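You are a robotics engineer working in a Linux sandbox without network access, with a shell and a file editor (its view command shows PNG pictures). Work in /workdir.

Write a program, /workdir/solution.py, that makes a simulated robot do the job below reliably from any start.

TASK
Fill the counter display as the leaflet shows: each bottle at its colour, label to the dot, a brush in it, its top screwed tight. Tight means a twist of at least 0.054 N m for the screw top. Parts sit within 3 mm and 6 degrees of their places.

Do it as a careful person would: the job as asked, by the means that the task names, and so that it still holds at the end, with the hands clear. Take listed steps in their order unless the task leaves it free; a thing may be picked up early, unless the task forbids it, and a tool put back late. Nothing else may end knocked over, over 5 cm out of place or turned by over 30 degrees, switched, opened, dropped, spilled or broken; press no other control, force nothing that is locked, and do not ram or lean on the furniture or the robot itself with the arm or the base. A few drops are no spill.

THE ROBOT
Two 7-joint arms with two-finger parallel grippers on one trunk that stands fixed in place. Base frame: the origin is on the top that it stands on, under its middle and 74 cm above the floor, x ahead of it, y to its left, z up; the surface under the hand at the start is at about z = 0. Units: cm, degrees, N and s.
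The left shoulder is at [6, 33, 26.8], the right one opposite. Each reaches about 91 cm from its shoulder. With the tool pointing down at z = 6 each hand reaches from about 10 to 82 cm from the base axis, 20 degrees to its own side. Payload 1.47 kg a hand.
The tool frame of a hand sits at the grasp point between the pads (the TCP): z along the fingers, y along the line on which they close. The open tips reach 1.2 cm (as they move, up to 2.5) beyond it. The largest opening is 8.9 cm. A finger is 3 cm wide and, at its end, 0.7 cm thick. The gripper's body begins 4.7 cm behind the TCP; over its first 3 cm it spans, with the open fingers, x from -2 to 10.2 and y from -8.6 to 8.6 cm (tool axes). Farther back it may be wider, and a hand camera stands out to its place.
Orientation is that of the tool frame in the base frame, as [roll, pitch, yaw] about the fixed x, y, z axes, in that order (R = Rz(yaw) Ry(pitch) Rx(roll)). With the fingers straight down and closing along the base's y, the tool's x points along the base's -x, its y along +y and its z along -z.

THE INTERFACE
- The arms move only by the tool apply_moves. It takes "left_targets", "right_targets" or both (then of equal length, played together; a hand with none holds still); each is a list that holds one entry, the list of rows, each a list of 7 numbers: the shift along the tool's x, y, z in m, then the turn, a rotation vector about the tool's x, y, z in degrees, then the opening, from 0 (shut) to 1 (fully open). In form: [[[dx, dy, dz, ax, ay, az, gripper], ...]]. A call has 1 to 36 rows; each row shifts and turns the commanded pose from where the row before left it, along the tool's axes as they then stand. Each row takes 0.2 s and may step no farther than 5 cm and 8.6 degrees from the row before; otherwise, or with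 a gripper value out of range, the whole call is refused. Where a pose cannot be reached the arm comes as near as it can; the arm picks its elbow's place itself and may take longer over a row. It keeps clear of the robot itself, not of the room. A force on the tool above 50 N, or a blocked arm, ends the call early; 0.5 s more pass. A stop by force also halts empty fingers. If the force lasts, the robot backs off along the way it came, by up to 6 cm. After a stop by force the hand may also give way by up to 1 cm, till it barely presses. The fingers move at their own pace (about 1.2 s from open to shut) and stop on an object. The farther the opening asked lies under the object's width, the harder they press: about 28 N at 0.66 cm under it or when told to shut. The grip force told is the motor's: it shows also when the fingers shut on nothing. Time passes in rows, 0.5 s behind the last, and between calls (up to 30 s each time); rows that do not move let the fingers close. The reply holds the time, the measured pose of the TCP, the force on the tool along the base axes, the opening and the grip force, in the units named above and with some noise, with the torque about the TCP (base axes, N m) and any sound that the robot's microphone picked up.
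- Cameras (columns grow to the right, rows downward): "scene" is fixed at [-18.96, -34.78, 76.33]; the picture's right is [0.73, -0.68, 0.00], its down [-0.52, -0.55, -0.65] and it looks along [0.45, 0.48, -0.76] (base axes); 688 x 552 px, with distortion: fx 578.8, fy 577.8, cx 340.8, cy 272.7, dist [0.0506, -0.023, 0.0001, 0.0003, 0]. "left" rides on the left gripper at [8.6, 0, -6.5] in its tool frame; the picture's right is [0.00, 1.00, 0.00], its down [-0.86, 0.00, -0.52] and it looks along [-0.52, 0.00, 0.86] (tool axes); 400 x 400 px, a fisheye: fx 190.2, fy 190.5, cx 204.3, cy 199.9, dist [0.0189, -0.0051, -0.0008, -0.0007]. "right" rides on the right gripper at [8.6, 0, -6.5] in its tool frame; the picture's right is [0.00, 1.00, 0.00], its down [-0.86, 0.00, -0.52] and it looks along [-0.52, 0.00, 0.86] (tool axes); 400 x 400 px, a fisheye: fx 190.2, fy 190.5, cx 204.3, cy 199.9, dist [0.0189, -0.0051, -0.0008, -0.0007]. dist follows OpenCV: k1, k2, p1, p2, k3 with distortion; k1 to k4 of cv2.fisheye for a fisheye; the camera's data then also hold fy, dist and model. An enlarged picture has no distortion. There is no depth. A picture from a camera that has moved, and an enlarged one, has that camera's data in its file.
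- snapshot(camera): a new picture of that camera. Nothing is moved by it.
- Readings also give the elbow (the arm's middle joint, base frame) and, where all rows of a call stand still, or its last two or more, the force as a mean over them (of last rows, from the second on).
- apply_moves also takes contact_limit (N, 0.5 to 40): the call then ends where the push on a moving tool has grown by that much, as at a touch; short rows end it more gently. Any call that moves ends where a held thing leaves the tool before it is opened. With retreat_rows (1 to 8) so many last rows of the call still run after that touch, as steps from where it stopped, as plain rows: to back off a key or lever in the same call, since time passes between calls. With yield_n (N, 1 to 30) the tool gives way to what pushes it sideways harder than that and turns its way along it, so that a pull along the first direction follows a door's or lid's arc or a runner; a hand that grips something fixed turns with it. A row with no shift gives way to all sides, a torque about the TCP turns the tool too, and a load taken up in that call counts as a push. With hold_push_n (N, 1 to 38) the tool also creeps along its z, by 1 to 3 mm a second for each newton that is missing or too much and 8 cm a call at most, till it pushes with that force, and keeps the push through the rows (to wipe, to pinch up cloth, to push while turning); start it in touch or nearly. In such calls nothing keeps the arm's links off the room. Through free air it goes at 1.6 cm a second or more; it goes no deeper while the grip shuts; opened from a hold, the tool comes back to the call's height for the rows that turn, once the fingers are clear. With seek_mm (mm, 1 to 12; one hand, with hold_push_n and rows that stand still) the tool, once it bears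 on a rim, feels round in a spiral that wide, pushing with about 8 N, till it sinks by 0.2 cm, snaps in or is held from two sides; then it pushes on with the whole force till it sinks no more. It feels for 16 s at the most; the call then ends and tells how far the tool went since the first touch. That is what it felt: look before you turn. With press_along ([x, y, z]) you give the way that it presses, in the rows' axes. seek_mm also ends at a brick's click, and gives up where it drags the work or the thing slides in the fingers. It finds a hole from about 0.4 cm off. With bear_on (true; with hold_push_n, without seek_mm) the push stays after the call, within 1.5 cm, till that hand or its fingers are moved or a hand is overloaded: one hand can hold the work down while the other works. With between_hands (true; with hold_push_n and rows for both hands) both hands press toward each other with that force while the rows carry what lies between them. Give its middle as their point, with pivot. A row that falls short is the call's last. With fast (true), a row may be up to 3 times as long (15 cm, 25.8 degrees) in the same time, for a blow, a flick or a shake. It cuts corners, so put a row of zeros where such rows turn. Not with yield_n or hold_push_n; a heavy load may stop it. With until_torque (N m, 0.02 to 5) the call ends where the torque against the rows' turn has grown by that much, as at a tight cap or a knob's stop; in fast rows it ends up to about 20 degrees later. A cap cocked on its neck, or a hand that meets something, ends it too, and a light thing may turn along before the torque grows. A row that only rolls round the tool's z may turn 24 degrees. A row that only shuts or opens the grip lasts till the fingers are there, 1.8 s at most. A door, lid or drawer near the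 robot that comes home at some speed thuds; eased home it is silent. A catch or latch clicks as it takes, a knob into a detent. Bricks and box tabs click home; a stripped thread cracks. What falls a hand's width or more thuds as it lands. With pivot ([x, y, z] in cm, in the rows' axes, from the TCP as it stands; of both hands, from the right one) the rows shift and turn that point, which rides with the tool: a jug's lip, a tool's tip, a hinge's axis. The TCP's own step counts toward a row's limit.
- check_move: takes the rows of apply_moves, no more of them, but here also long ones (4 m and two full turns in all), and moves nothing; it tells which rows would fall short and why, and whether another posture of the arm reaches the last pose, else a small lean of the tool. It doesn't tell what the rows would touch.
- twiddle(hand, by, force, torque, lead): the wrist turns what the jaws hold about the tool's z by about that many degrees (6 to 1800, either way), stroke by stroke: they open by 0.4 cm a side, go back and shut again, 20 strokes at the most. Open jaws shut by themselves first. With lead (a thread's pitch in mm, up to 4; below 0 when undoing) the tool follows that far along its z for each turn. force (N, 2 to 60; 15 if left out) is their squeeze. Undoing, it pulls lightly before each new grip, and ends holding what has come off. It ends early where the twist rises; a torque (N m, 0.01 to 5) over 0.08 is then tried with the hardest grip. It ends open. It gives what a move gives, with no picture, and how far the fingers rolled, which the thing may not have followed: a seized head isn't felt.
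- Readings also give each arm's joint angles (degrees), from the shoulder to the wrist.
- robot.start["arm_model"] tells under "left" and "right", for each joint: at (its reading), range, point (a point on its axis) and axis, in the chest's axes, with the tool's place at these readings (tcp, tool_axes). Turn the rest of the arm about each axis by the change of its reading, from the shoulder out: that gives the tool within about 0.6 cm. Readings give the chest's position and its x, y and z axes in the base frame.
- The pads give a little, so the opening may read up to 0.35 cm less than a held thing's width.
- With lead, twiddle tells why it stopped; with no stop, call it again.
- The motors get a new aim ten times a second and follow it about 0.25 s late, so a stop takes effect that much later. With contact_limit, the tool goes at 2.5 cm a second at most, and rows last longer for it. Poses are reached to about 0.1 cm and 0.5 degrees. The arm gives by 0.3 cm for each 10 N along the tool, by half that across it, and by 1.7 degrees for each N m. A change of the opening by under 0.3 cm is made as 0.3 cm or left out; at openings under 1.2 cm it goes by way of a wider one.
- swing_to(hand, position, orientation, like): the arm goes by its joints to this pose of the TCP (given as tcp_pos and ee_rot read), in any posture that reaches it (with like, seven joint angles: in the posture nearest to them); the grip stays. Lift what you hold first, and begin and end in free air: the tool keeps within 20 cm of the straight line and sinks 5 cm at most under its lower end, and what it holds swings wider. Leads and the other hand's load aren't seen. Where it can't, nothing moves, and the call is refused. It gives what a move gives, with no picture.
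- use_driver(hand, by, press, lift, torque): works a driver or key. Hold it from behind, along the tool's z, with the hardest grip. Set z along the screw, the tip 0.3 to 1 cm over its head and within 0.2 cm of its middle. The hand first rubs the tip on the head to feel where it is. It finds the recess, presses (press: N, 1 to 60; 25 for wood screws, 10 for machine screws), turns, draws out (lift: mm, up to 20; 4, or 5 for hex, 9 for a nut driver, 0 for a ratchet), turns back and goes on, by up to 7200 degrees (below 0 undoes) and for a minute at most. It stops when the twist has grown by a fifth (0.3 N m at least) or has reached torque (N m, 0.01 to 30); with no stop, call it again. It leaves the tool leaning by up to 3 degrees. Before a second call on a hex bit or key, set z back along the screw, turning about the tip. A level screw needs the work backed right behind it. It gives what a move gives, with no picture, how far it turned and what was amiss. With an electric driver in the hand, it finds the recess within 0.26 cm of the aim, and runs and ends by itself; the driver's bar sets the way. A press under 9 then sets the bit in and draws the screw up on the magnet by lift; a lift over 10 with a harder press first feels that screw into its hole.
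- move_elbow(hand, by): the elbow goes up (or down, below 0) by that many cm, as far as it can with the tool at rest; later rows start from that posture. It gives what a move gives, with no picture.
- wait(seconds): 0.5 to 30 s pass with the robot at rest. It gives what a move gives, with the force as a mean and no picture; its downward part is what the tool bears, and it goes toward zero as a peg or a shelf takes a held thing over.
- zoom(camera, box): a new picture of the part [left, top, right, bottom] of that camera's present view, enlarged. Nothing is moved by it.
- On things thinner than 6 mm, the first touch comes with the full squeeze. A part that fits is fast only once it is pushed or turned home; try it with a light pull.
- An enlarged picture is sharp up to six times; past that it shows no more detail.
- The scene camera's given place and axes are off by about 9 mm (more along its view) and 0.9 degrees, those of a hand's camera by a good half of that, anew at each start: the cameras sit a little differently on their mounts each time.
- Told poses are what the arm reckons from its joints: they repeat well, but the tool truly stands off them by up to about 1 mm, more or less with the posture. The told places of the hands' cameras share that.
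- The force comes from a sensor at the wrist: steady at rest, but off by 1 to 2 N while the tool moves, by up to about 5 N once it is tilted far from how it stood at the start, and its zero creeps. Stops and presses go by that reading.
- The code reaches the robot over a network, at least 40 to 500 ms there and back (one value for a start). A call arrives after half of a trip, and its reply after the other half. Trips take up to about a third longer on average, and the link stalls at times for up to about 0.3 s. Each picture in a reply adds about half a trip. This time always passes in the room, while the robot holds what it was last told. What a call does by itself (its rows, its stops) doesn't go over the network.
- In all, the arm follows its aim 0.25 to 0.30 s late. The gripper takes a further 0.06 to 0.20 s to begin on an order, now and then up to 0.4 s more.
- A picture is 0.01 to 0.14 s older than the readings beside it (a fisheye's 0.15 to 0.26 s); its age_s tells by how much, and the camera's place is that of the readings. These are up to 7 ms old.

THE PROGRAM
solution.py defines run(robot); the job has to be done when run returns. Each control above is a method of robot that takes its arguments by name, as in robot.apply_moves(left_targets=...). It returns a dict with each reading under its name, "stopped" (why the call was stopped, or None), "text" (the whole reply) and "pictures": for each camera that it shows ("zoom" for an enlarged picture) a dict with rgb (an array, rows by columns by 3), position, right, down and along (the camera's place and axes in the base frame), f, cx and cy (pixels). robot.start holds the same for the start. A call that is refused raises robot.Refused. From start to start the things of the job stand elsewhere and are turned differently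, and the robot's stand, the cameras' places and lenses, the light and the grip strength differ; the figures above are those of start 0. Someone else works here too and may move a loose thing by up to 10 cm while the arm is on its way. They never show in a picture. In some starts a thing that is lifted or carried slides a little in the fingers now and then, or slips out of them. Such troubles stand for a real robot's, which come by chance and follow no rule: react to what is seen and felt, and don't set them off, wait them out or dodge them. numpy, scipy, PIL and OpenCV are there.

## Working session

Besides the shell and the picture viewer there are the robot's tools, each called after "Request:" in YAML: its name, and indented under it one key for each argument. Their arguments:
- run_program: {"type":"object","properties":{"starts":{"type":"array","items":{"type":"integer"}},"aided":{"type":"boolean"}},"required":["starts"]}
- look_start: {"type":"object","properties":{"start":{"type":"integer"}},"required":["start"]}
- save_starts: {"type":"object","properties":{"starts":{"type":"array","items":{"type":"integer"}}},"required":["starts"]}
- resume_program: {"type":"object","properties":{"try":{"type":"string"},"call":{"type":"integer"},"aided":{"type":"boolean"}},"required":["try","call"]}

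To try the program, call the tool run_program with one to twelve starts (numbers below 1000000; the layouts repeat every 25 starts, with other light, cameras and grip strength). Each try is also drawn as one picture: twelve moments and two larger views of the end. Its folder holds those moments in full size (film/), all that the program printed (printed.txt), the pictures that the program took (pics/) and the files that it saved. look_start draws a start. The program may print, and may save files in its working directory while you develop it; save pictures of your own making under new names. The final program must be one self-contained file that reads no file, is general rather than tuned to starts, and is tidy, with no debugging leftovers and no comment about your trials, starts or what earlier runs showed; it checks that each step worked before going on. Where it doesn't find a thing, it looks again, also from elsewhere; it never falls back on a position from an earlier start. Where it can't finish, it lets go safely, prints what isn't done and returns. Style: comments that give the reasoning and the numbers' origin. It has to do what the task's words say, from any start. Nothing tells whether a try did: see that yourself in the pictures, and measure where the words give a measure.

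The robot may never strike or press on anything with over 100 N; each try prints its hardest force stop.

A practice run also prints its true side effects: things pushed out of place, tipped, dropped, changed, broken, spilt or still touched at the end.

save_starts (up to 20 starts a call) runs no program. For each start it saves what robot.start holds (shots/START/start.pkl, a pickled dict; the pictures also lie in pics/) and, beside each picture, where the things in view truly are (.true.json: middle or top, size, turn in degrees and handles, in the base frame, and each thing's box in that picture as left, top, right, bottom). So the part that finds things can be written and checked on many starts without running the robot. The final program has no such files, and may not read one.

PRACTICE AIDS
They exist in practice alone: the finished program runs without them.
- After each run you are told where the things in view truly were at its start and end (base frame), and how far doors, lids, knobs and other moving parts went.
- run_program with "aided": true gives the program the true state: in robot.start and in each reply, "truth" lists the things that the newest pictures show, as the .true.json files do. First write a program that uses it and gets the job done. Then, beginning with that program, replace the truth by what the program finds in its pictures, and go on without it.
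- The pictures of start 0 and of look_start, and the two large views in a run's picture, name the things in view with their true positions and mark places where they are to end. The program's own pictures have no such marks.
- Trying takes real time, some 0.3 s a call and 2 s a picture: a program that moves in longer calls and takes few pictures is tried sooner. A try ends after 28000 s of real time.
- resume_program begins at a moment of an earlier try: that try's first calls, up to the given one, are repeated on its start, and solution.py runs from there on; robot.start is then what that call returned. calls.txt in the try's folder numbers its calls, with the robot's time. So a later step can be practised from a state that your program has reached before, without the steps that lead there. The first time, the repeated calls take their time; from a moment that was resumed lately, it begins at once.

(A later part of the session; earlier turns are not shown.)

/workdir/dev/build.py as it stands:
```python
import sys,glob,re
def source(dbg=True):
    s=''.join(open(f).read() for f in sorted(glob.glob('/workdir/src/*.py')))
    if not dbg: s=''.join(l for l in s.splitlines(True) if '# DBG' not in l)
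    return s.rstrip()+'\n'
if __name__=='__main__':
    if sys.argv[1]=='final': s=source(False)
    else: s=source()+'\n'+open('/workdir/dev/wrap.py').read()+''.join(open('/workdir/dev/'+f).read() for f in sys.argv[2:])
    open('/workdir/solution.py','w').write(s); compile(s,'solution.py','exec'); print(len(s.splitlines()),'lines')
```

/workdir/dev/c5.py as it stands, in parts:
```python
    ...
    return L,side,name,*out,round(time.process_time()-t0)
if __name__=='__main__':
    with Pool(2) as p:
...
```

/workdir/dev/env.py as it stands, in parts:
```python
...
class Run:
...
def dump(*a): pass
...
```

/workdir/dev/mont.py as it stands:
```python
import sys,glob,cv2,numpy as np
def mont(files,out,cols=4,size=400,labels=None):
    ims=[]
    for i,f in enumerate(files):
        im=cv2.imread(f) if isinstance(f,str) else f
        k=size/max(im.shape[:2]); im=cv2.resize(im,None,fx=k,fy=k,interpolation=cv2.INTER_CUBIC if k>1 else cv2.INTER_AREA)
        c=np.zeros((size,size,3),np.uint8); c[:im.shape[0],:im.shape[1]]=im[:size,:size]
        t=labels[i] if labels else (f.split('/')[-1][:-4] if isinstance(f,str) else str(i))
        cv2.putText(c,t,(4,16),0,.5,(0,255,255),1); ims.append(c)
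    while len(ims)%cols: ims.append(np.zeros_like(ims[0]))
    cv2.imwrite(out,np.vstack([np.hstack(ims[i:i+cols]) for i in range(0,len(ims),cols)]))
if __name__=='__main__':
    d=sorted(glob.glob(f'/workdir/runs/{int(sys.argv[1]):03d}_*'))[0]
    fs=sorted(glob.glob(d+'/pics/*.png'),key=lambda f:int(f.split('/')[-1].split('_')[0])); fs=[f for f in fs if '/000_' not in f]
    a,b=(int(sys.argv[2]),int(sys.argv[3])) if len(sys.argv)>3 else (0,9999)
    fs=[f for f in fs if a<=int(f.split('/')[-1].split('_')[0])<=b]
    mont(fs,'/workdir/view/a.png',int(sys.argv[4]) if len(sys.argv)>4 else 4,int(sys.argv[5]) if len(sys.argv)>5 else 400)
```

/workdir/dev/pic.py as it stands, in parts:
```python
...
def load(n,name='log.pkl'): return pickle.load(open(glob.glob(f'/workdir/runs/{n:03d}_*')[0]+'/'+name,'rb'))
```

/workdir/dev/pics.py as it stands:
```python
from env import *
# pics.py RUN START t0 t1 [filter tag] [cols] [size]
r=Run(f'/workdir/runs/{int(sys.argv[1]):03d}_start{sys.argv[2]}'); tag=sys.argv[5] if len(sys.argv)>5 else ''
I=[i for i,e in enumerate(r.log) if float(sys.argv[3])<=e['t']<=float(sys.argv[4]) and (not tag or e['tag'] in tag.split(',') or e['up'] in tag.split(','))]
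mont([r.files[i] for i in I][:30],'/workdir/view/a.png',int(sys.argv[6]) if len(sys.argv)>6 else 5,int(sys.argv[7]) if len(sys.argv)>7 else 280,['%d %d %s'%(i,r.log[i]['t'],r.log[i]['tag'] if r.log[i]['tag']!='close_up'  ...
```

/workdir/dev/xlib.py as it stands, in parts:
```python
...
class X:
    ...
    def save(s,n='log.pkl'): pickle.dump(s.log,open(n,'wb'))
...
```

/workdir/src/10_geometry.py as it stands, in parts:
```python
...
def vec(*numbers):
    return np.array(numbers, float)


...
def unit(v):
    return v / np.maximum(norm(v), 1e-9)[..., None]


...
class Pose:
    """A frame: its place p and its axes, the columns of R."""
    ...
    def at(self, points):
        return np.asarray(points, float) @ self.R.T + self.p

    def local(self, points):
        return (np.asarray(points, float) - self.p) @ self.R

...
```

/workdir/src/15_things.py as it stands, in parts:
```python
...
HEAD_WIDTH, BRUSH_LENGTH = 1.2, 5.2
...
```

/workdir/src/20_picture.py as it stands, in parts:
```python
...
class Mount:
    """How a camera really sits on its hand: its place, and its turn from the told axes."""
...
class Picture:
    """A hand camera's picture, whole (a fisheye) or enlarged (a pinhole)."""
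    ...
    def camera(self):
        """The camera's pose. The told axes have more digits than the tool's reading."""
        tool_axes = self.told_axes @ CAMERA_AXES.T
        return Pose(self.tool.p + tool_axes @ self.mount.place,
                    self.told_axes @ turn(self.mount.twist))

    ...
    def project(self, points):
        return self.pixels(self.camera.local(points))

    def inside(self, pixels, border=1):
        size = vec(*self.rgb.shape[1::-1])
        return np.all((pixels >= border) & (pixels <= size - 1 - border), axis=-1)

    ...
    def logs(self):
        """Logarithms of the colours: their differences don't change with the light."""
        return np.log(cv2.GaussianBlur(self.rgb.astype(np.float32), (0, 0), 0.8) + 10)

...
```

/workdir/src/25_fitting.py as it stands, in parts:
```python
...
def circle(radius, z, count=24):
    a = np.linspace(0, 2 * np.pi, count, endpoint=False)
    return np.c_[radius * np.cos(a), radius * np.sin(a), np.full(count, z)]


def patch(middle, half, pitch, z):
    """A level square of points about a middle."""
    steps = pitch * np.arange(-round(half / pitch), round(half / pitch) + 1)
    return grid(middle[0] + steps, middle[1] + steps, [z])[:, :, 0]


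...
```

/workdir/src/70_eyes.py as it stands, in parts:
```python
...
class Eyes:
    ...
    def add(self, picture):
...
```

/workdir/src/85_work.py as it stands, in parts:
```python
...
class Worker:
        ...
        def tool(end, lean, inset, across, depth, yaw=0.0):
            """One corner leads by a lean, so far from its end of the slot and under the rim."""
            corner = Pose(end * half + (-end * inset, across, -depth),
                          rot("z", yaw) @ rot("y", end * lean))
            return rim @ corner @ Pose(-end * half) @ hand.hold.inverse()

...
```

```bash
cd /workdir; python3 dev/pics.py 61 422 560 800 '' 6 230; cd dev; python3 - <<'E'
from env import *
r=Run('/workdir/runs/061_start422')
seen=set()
for i,e in enumerate(r.log):
    if e['t']>560:
        for t in e['truth'] or []:
            if t['name']=='square bottle' and t['centre'][2]<3.5:
                k=tuple(np.round(t['centre'],1))
                if k not in seen: seen.add(k); print(i,e['t'],t['centre'],t['yaw'],t['tilt'])
print([(i,round(e['t']),np.round(e['args'][0],1)) for i,e in enumerate(r.log) if e['t']>570 and e['up']=='examine'][:40])
E
```

```text
90 565.1 [46.5, 54.9, 2.5] 102.0 0
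92 577.1 [55.1, 54.8, 2.5] 106.0 0
[(93, 582, array([46.5, 54.8,  1.7])), (99, 606, array([49.4, 48.9,  1.7])), (100, 610, array([47.7, 44.9,  1.7])), (101, 614, array([47.7, 44.9,  1.7])), (117, 699, array([49.7, -8.5,  1.7])), (118, 704, array([46.7,  5. ,  1.7])), (119, 712, array([46.7,  5. ,  1.7])), (120, 717, array([26. , -2.6,  1.7])), (121, 725, array([ 11.1, -27.7,   1.7])), (122, 732, array([32.3, 13. ,  3.9])), (123, 736, array([32.3, 13. ,  3.9])), (124, 740, array([24.5, 14.8,  3.9])), (125, 744, array([16.7, 16.6,  3.9])), (126, 748, array([16.7, 16.6,  3.9])), (127, 753, array([ 8.9, 18.5,  3.9])), (128, 759, array([ 8.9, 18.5,  3.9])), (129, 765, array([22.1,  1. ,  6.7])), (130, 769, array([22.1,  1. ,  6.7])), (131, 773, array([21.2, -2.9,  6.7])), (132, 779, array([49.7, -8.5,  1.7])), (133, 784, array([46.7,  5. ,  1.7])), (134, 792, array([46.7,  5. ,  1.7])), (135, 797, array([26. , -2.6,  1.7])), (136, 802, array([ 11.1, -27.7,   1.7])), (137, 838, array([ -1.4, -36.9,   1.7])), (138, 855, array([49.4, 78.6,  1.7])), (139, 870, array([ 49.4, -39.2,   1.7])), (140, 874, array([ 49.4, -39.2,   1.7])), (141, 886, array([49.7, 48.9,  1.7])), (142, 889, array([47.7, 44.6,  1.7])), (143, 913, array([ -6.1, -32. ,   1.7])), (144, 927, array([ -6.7, -22.4,   1.7])), (160, 1014, array([49.4, -8.5,  1.7])), (161, 1020, array([49.4, -8.5,  1.7])), (162, 1026, array([46.7,  5. ,  1.7])), (163, 1034, array([46.7,  5. ,  1.7])), (164, 1040, array([26. , -2.6,  1.7])), (165, 1048, array([ 11.1, -27.7,   1.7])), (166, 1054, array([32.3, 13. ,  3.9])), (167, 1058, array([32.3, 13. ,  3.9]))]
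```

View /workdir/view/a.png

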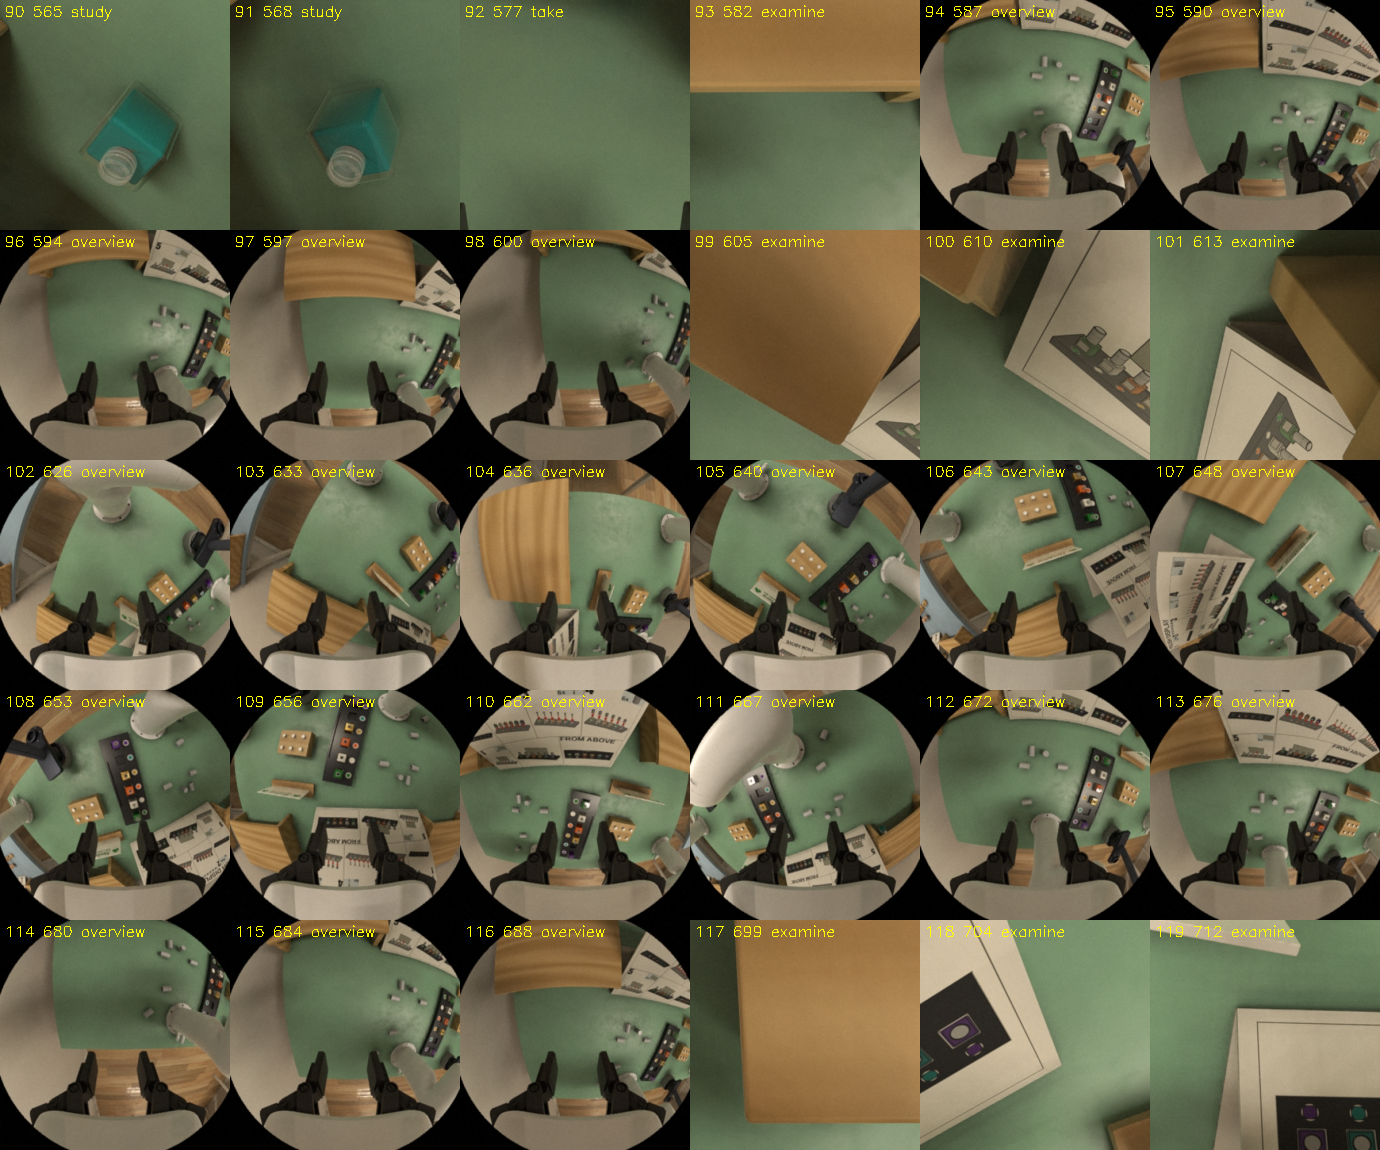

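```bash
cd /workdir/dev; cat > y2.py <<'E'
from env import *
import os
D=[]
for d in sorted(glob.glob('/workdir/runs/0[4-6]*')):
    if not os.path.exists(d+'/log.pkl'): continue
    try: r=Run(d)
    except Exception as e: continue
    if len(r.files)!=len(r.log): continue
    for i,e in enumerate(r.log):
        if e['tag']=='carry' and e.get('load') and e['load'][0]=='brush':
            D.append(dict(run=d.split('/')[-1],t=e['t'],file=r.files[i],e={k:e[k] for k in('data','tool','load','truth')},mount=(r.mounts[e['side']].place,r.mounts[e['side']].twist)))
pickle.dump(D,open('/tmp/brushes.pkl','wb')); print(len(D))
E
python3 y2.py; cat > y3lib.py <<'E'
from env import *
D=pickle.load(open('/tmp/brushes.pkl','rb'))
def P(d):
    m=Mount(); m.place,m.twist=d['mount']; e=d['e']
    p=Picture(dict(e['data'],rgb=cv2.imread(d['file'])[:,:,::-1].copy()),Pose(*e['tool']),m)
    return p,p.tool@Pose(*e['load'][1:])
E
cat > y3.py <<'E'
from y3lib import *
rs=np.random.default_rng(1); S=[d for d in D if (d['run'][:3],d['run'][-3:]) in(('061','418'),('057','343')) and 690<d['t']<730]+list(rs.choice(D,10))
ims=[]
for d in S:
    p,pose=P(d); im=p.rgb.copy(); print(im.shape,d['run'],d['t'],np.degrees(np.arccos(-d['e']['load'][2][2,2])).round())
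    for z in (0,1,2,3,4.2,5.2):
        x,y=p.project(pose.at((0,0,z))); cv2.circle(im,(int(x),int(y)),2,(255,0,0),-1)
    h=im.shape[0]; ims.append(cv2.resize(im[:int(h*.7),int(h*.33):int(h*.67)],(230,470)))
cv2.imwrite('/workdir/view/a.png',np.vstack([np.hstack(ims[:6]),np.hstack(ims[6:12])])[:,:,::-1])
E
python3 y3.py; sed -n '/^CORES/,/^class View/p' ../src/66_close.py
```

```text
588
(400, 400, 3) 057_start343 715.7 30.0
(400, 400, 3) 061_start418 704.5 30.0
(400, 400, 3) 045_start243 781.1 15.0
(400, 400, 3) 048_start224 678.0 15.0
(400, 400, 3) 057_start338 806.6 0.0
(400, 400, 3) 061_start418 666.5 15.0
(400, 400, 3) 040_start159 1025.1 0.0
(400, 400, 3) 041_start211 723.0 0.0
(400, 400, 3) 057_start344 714.1 0.0
(400, 400, 3) 061_start417 916.7 0.0
(400, 400, 3) 042_start219 858.8 0.0
(400, 400, 3) 044_start151 1255.3 84.0
CORES = {"bottle": box_corners((2.44, 2.44, 3.06)) + (0, 0, 1.83),
         "top": cylinder(TOP_WIDTH / 2, 0, TOP_LENGTH),
         "brush": cylinder(HEAD_WIDTH / 2, BRUSH_LENGTH - 1, BRUSH_LENGTH),
         "card": box_corners((CARD_LENGTH, CARD_THICKNESS, 9.8)) + (0, 0, 6.1)}
STEMS = {"bottle": cylinder(0.65, 3.7, BOTTLE_HEIGHT), "brush": cylinder(0.17, 0, 4.2)}

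# How a thing can rest with its core over the origin, and the yaws that look different.
LYING = {"bottle": Pose((-1.83, 0, BOTTLE_WIDTH / 2), rot("y", 90)),
         "top": Pose((-TOP_LENGTH / 2, 0, TOP_WIDTH / 2), rot("y", 90)),
         "brush": Pose((-4.7, 0, 0.15), rot("y", 84))}
ON_EDGE = Pose((-1.83, 0, BOTTLE_DIAGONAL / 2), rot("y", 90) @ rot("z", 45))
STANCES = [("bottle", Pose(), range(0, 90, 10)), ("bottle", LYING["bottle"], range(0, 360, 10)),
           ("bottle", ON_EDGE, range(0, 360, 10)), ("brush", LYING["brush"], range(0, 360, 6)),
           ("top", Pose(), [0]), ("top", LYING["top"], range(0, 180, 10))]


class View:
```

View /workdir/view/a.png

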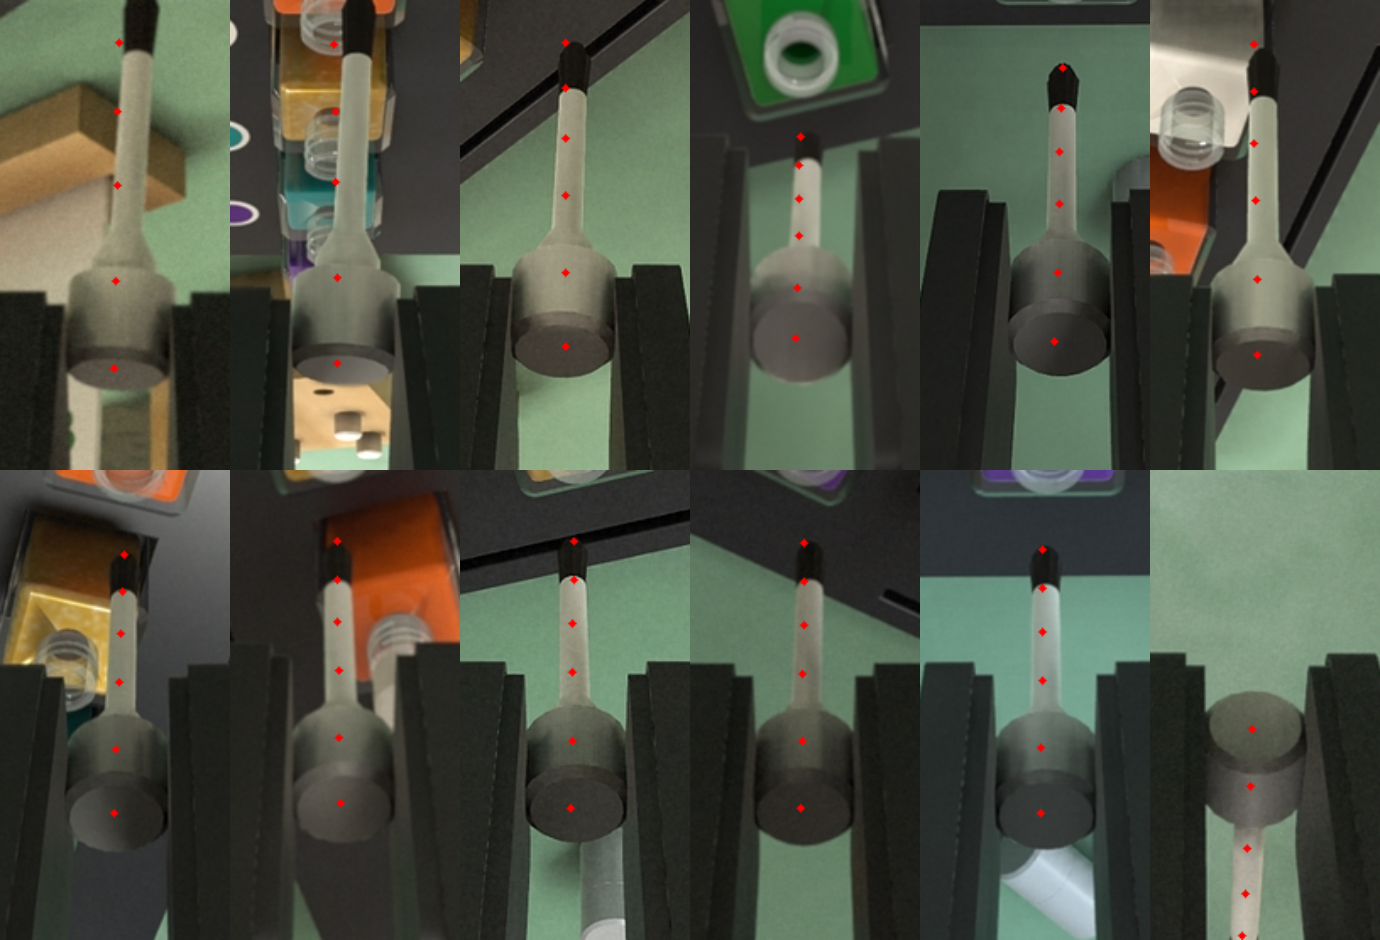

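```bash
cd /workdir/dev; sed -n '/^class View/,$p' ../src/66_close.py | head -200; cat > y4.py <<'E'
from y3lib import *
BRISTLES=1.0
def find_bristles(picture, pose):
    """How far the black bristles of a held brush stand off its axis; also gives a score."""
    head = vec(0, 0, BRUSH_LENGTH - 0.5)
    ends = patch((0, 0), 1.2, 0.04, BRISTLES).reshape(-1, 3)
    sight = pose.local(picture.camera.p) - ends
    axes = unit(head - ends)
    sideways = unit(np.cross(axes, sight))
    bright = picture.logs.min(axis=2)
    def sample(heights, offsets):
        points = (ends[:, None, None] + axes[:, None, None] * vec(*heights)[:, None, None]
                  + sideways[:, None, None] * vec(*offsets)[:, None])
        return picture.sample(bright, pose.at(points))
    stem, tip = sample((0.1, 0.25, 0.5, 0.8, 1.2), (-0.11, 0, 0.11)), sample((-0.2, -0.35, -0.6), (-0.11, 0, 0.11))
    step = np.sort(stem.reshape(len(ends), -1), axis=1)[:, :5].mean(axis=1) - np.sort(tip.reshape(len(ends), -1), axis=1)[:, -4:].mean(axis=1)
    flank = np.abs(sample((0.25, 0.5, 0.8, 1.2), (-0.26, 0.26)) - stem[:, 1:, ::2]).mean(axis=(1, 2))
    score = step + 0.3 * flank
    near = score > score.max() - 0.1
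    return score.max(), step[score.argmax()], ends[near].mean(axis=0), np.ptp(ends[near],axis=0)[:2]
if __name__=='__main__':
    R=[]
    t=time.time()
    for d in D:
        p,pose=P(d); hold=Pose(*d['e']['load'][1:])
        s,step,end,sp=find_bristles(p,pose)
        off=hold.R@(end*(1,1,0)); ax=hold.R[:,2]
        lean=round(np.degrees(np.arctan2(ax[0],-ax[2])))
        along=np.cross((0,1,0),ax)
        R.append((lean,s,step,off@along,off[1],*sp,p.inside(p.project(pose.at((0,0,0.3))))))
    print((time.time()-t)/len(D)); R=np.array(R,float); np.save('/tmp/br.npy',R)
    for l in np.unique(R[:,0]):
        m=(R[:,0]==l); print(l,m.sum(),'inside',R[m,7].mean().round(2),'score pct',np.percentile(R[m,1],(0,5,50)),'along',np.percentile(R[m,3],(0,5,50,95,100)),'across',np.percentile(R[m,4],(0,5,50,95,100)))
E
python3 y4.py
```

```text
class View:
    """An enlarged picture, with what is known of the room taken out of it."""

    def __init__(self, picture, things):
        self.picture = picture
        self.foreign = picture.tinted.copy()    # 1 on what is neither the table nor a block
        known = np.zeros(self.foreign.shape, bool)
        for thing in things:
            for pose, size, _ in thing.boxes():
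                if thing.kind in BLOCKS:
                    self.take_out(pose, vec(*size), thing.kind != "display")
                else:
                    known |= picture.cover(pose, size)
            for dot in DOTS if thing.kind == "display" else ():
                known |= picture.cover(thing.pose @ Pose(dot), vec(2, 2, 0) * DOT_RADIUS)
        self.unknown = np.where(known, np.float32(0.3), self.foreign)

    def take_out(self, pose, size, is_wooden):
        """Each face has a light of its own. The rack's holes and the display are dark."""
        picture, eye = self.picture, pose.local(self.picture.camera.p)
        bright = picture.logs.max(axis=2)
        for axis in np.eye(3)[np.abs(eye) > size / 2]:
            face = pose @ Pose(np.sign(eye) * axis * size / 2)
            inner, outer = (picture.cover(face, size * (1 - axis) + more) for more in (0, 1))
            if inner.any():
                excess = bright - np.median(bright[inner])
                other = (picture.unlike(np.median(picture.tint[inner], axis=0)) * (excess > -0.7)
                         if is_wooden else np.clip(2 * excess - 0.8, 0, 1))
                self.foreign[outer] = np.minimum(self.foreign, other)[outer]


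def upper_face(thing):
    heights = thing.pose.at(CORES[thing.kind])[:, 2]
    return CORES[thing.kind][heights > heights.mean() - 0.3]


def far_edges(picture, points, normals):
    """The edges of an upper face, but for those under which the thing's side is seen."""
    downward = picture.project(points - UP) - picture.project(points)
    pixels_to_cm = picture.focal[0] / picture.camera.local(points)[:, 2]
    return np.sum(downward * normals, axis=1) < 0.15 * pixels_to_cm


def match_shape(views, thing, part, turns, reach):
    """The score and pose, near a thing's own, at which a part of it fits the views best."""
    pitch, half = 0.1, 60
    middle = thing.pose.at(part.mean(axis=0))
    points = patch(middle, reach + 6, pitch, middle[2])
    shown = [np.where(view.picture.inside(view.picture.project(points)),
                      view.picture.sample(view.unknown, points), 0.3) for view in views]
    stem = [STEMS[thing.kind]] if thing.kind in STEMS and thing.base is None else []
    stance = thing.pose.shifted(-middle * (1, 1, 0))

    def shadow(parts, pose, eye):
        mask = np.zeros((2 * half + 1,) * 2, np.float32)
        for corners in parts:
            rays = pose.at(corners) - eye
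            on_plane = eye + rays * (middle[2] - eye[2]) / rays[:, 2:]
            cells = (on_plane - middle)[:, 1::-1] / pitch + half
            cv2.fillConvexPoly(mask, cv2.convexHull(np.int32(cells * 8)), 1, shift=3)
        return mask

    def scores(yaw):
        pose, total = upright(middle * (1, 1, 0), yaw) @ stance, 0.0
        for view, image in zip(views, shown):
            plain = shadow([part] + stem, pose, view.picture.camera.p)
            whole = shadow([CORES[thing.kind]] + stem, pose, view.picture.camera.p)
            rim = cv2.dilate(whole, np.ones((3, 3)), iterations=4) - whole
            total = total + correlate(image, contrast(plain + whole, rim)) / len(views)
        return total

    score, place = best_place(points, scores, turns, middle, reach)
    return score, place @ stance


def locate(views, thing, turns=(-10, 0, 10), reach=1.0):
    """How well a small thing fits near its supposed pose, from 0 to 1, and its pose there.

    Upright sides mirror the ground: a bottle's always, the others' in some light.
    """
    is_bottle = thing.kind == "bottle"
    is_round = not is_bottle and abs(thing.pose.R[2, 2]) > 0.9
    whole, upper, found = CORES[thing.kind], upper_face(thing), []
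    for part in [upper] if is_bottle else [whole, upper] if is_round else [whole]:
        score, pose = match_shape(views, thing, part, [0] if is_round else turns, reach)
        pose, fitting, growth = fit_outline([(view.picture, view.foreign) for view in views], part,
                                            pose, 2 if is_round else 3,
                                            counts=far_edges if is_bottle else None)
        found.append(((score + fitting * (abs(growth) < 0.12)) / 2, pose))
    return max(found, key=lambda pair: pair[0])


def locate_card(picture, card):
    """The card is found by its wooden rest, as its own white may stand against the leaflet."""
    def beside_card(picture, points, _):
        corners = picture.project(card.pose.at(CORES["card"]))
        hull = cv2.convexHull(np.float32(corners))
        return vec(*[cv2.pointPolygonTest(hull, pixel, True) < -8
                     for pixel in picture.project(points).tolist()]) > 0

    warm = np.clip((picture.tint[..., 1] - picture.table[0][1] - 0.15) / 0.35, 0, 1)
    middle, size, _ = SHAPES["rest"][0]
    pose, fitting, _ = fit_outline([(picture, np.float32(warm))], box_corners(size) + middle,
                                   card.base.pose, 3, (1.0, 0.6, 0.3, 0.2, 0.12), beside_card)
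    return fitting, pose @ card.base.pose.inverse() @ card.pose


def is_toppled(thing):
    return thing.kind != "top" and not thing.pose.is_upright


def recognise(views, near, reach):
    """How well the likeliest small thing about a place on the ground fits, and that thing."""
    found = []
    for kind, stance, yaws in STANCES:
        score, pose = locate(views, Thing(kind, stance.shifted(near)), yaws, reach)
        found.append((score, Thing(kind, pose)))
    dbg("recognise", near, np.array([score for score, _ in found]))  # DBG
    # From above, a standing bottle looks much like a lying one, which is far less likely.
    return max(found, key=lambda pair: pair[0] - 0.08 * is_toppled(pair[1]))


def inked(picture, face):
    """How much fine dark print a face bears: 1 or more on a label, under 0.4 on glass."""
    steps = np.linspace(-0.78, 0.78, 48)
    bright = picture.sample(picture.logs, face.at(grid(steps, steps, [0])[:, :, 0])).mean(axis=2)
    lines = cv2.morphologyEx(cv2.blur(bright, (1, 5)), cv2.MORPH_BLACKHAT, np.ones((1, 17)))
    return float(lines.mean()) / 0.06


def hollow(picture, face):
    """How much darker a bore is than its rim: 1 or more at a top's open end."""
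    bore, rim = (picture.sample(picture.logs, face.at(circle(radius, 0))).mean(axis=1)
                 for radius in (0.45, 0.78))
    return float(np.median(rim - bore)) / 0.22


END_FOR_END = Pose((0, 0, TOP_LENGTH), rot("y", 180))

# The turns that leave a thing's shape as it is, the face (z outward) that tells them apart,
# and the measure of what marks that face.
MARKS = {"bottle": ([upright((0, 0, 0), 90 * k) for k in range(4)],
                    Pose((0, -BOTTLE_WIDTH / 2, 2.15), rot("x", 90)), inked),
         "top": ([Pose(), END_FOR_END], Pose((0, 0, 0), rot("x", 180)), hollow)}


def faces(thing):
    turns, face, _ = MARKS[thing.kind]
    return [thing.pose @ turned @ face for turned in turns]


def read_marks(view, thing):
    """Note what a view shows of a thing's faces. Tells if that turned the thing's frame."""
    if thing.kind not in MARKS:
        return False
    turns, _, measure = MARKS[thing.kind]
    # A top's rim is so narrow that its place has to be taken from this very picture.
    seen = Thing("top", locate([view], thing)[1]) if thing.kind == "top" else thing
    for k, face in enumerate(faces(seen)):
        if unit(view.picture.camera.p - face.p) @ face.R[:, 2] > 0.33:
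            thing.marks[k] = np.fmax(thing.marks[k], measure(view.picture, face))
    best = int(np.nan_to_num(thing.marks, nan=0.5).argmax())
    thing.pose, thing.marks = thing.pose @ turns[best], np.roll(thing.marks, -best)
    return best != 0


def colour_at(picture, points):
    """A colour as its way from grey, at most 1 long and free of the picture's own cast."""
    tint = np.median(picture.sample(picture.tint, points), axis=0) - picture.table[0] + TABLE_TINT
    away = (tint - GREY_TINT) * (1.15, 1.0)
    return away / (norm(away) + 0.3)


def polish_colour(picture, bottle):
    if not bottle.pose.is_upright:  # near its foot, where no label covers the polish
        return colour_at(picture, bottle.pose.at((0, 0, 0.75)) + circle(0.25, 1.2))
    upper = bottle.pose.at(upper_face(bottle))
    return colour_at(picture, upper.mean(axis=0) + circle(0.98, 0))


0.027702544822173866
-84.0 6 inside 0.0 score pct [4.85 4.85 5.03] along [-0.34 -0.33 -0.26  0.02  0.02] across [-0.68 -0.67 -0.26  0.26  0.33]
-58.0 3 inside 0.0 score pct [0.25 0.45 2.25] along [-0.09 -0.07  0.1   0.94  1.04] across [-0.39 -0.36 -0.02 -0.02 -0.02]
-45.0 2 inside 0.0 score pct [2.55 2.67 3.69] along [0.78 0.8  0.99 1.18 1.2 ] across [-1.14 -1.12 -0.89 -0.67 -0.64]
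-30.0 19 inside 0.11 score pct [3.96 4.07 4.27] along [-0.91 -0.89 -0.71 -0.54 -0.48] across [-0.98 -0.88  0.12  1.02  1.05]
-15.0 108 inside 1.0 score pct [1.59 1.96 4.11] along [-1.53 -1.48 -1.29 -0.3   0.13] across [-0.98 -0.77 -0.2   0.77  1.06]
0.0 322 inside 1.0 score pct [1.47 1.52 1.76] along [-1.7  -1.64 -0.01  0.06  0.51] across [-0.44 -0.42  0.04  0.43  0.85]
15.0 107 inside 1.0 score pct [1.43 1.51 1.71] along [-0.17 -0.12 -0.06 -0.    0.51] across [-0.21 -0.12  0.03  0.17  0.2 ]
30.0 10 inside 1.0 score pct [0.88 0.92 1.29] along [-0.54 -0.54 -0.46 -0.08 -0.06] across [-0.14 -0.13  0.01  0.11  0.15]
45.0 1 inside 1.0 score pct [1.23 1.23 1.23] along [0.69 0.69 0.69 0.69 0.69] across [-0.26 -0.26 -0.26 -0.26 -0.26]
58.0 3 inside 1.0 score pct [1.38 1.39 1.43] along [0.44 0.45 0.52 0.56 0.56] across [-0.08 -0.07  0.    0.13  0.14]
84.0 4 inside 1.0 score pct [0.96 1.   1.43] along [-0.15 -0.11  0.1   0.17  0.18] across [-0.    0.    0.03  0.08  0.09]
90.0 3 inside 1.0 score pct [1.65 1.65 1.66] along [0.07 0.08 0.19 0.19 0.19] across [0.02 0.02 0.03 0.04 0.04]
```

```bash
cd /workdir; ls; ls src dev | head -150; wc -l src/*.py; cp -r src src_bak12
```

```text
dev
pics
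runs
shots
solution.py
src
src_bak1
src_bak10
src_bak11
src_bak2
src_bak3
src_bak4
src_bak5
src_bak6
src_bak7
src_bak8
src_bak9
start0
view
dev:
build.py
c1.py
c2.py
c3.py
c4.py
c5.py
cd1.py
cd2.py
cd3.py
drop0.py
drop1.py
drop2.py
e1.py
e10.py
e11.py
e12.py
e13.py
e14.py
e15.py
e2.py
e3.py
e4.py
e5.py
e6.py
e7.py
e8.py
e9.py
ed.py
env.py
f2.py
f3.py
f4.py
feas.py
few.py
final_043.py
final_058.py
fix13_left.pkl
fix13_right.pkl
full.py
g1.py
g2.py
g3.py
h1.py
h2.py
h3.py
h4.py
i1.py
i2.py
j1.py
j1am.py
keep.pkl
kin0.py
last.py
lint.py
mont.py
p1.py
p2.py
p3.py
p4.py
pic.py
pics.py
probes.pkl
r1.py
r2.py
res.py
s1.py
sl1.py
t1.py
t10.py
t11.py
t12.py
t13.py
t14.py
t15.py
t16.py
t17.py
t18.py
t19.py
t2.py
t20.py
t21.py
t3.py
t4.py
t5.py
t6.py
t7.py
t8.py
t9.py
tr.sh
troubles.sh
u1.py
u2.py
u3.py
u4.py
u5.py
u6.py
u7.py
u8.py
u9.py
v1.py
v2.py
v3.py
v4.py
v5.py
v6.py
v7.py
w1.py
w2.py
w3.py
w4.py
w5.py
w6.py
w7.py
w8.py
wrap.py
x1.py
x2.py
x3.py
x4.py
xlib.py
y1.py
y2.py
y3.py
y3lib.py
y4.py

src:
00_head.py
10_geometry.py
15_things.py
20_picture.py
25_fitting.py
30_arm.py
40_hand.py
50_room.py
60_display.py
65_map.py
66_close.py
67_card.py
70_eyes.py
80_plan.py
85_work.py
90_job.py
    42 src/00_head.py
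   150 src/10_geometry.py
    76 src/15_things.py
   130 src/20_picture.py
   110 src/25_fitting.py
   158 src/30_arm.py
   149 src/40_hand.py
   480 src/50_room.py
    75 src/60_display.py
    61 src/65_map.py
   206 src/66_close.py
    54 src/67_card.py
   274 src/70_eyes.py
   412 src/80_plan.py
   430 src/85_work.py
   303 src/90_job.py
  3110 total
```

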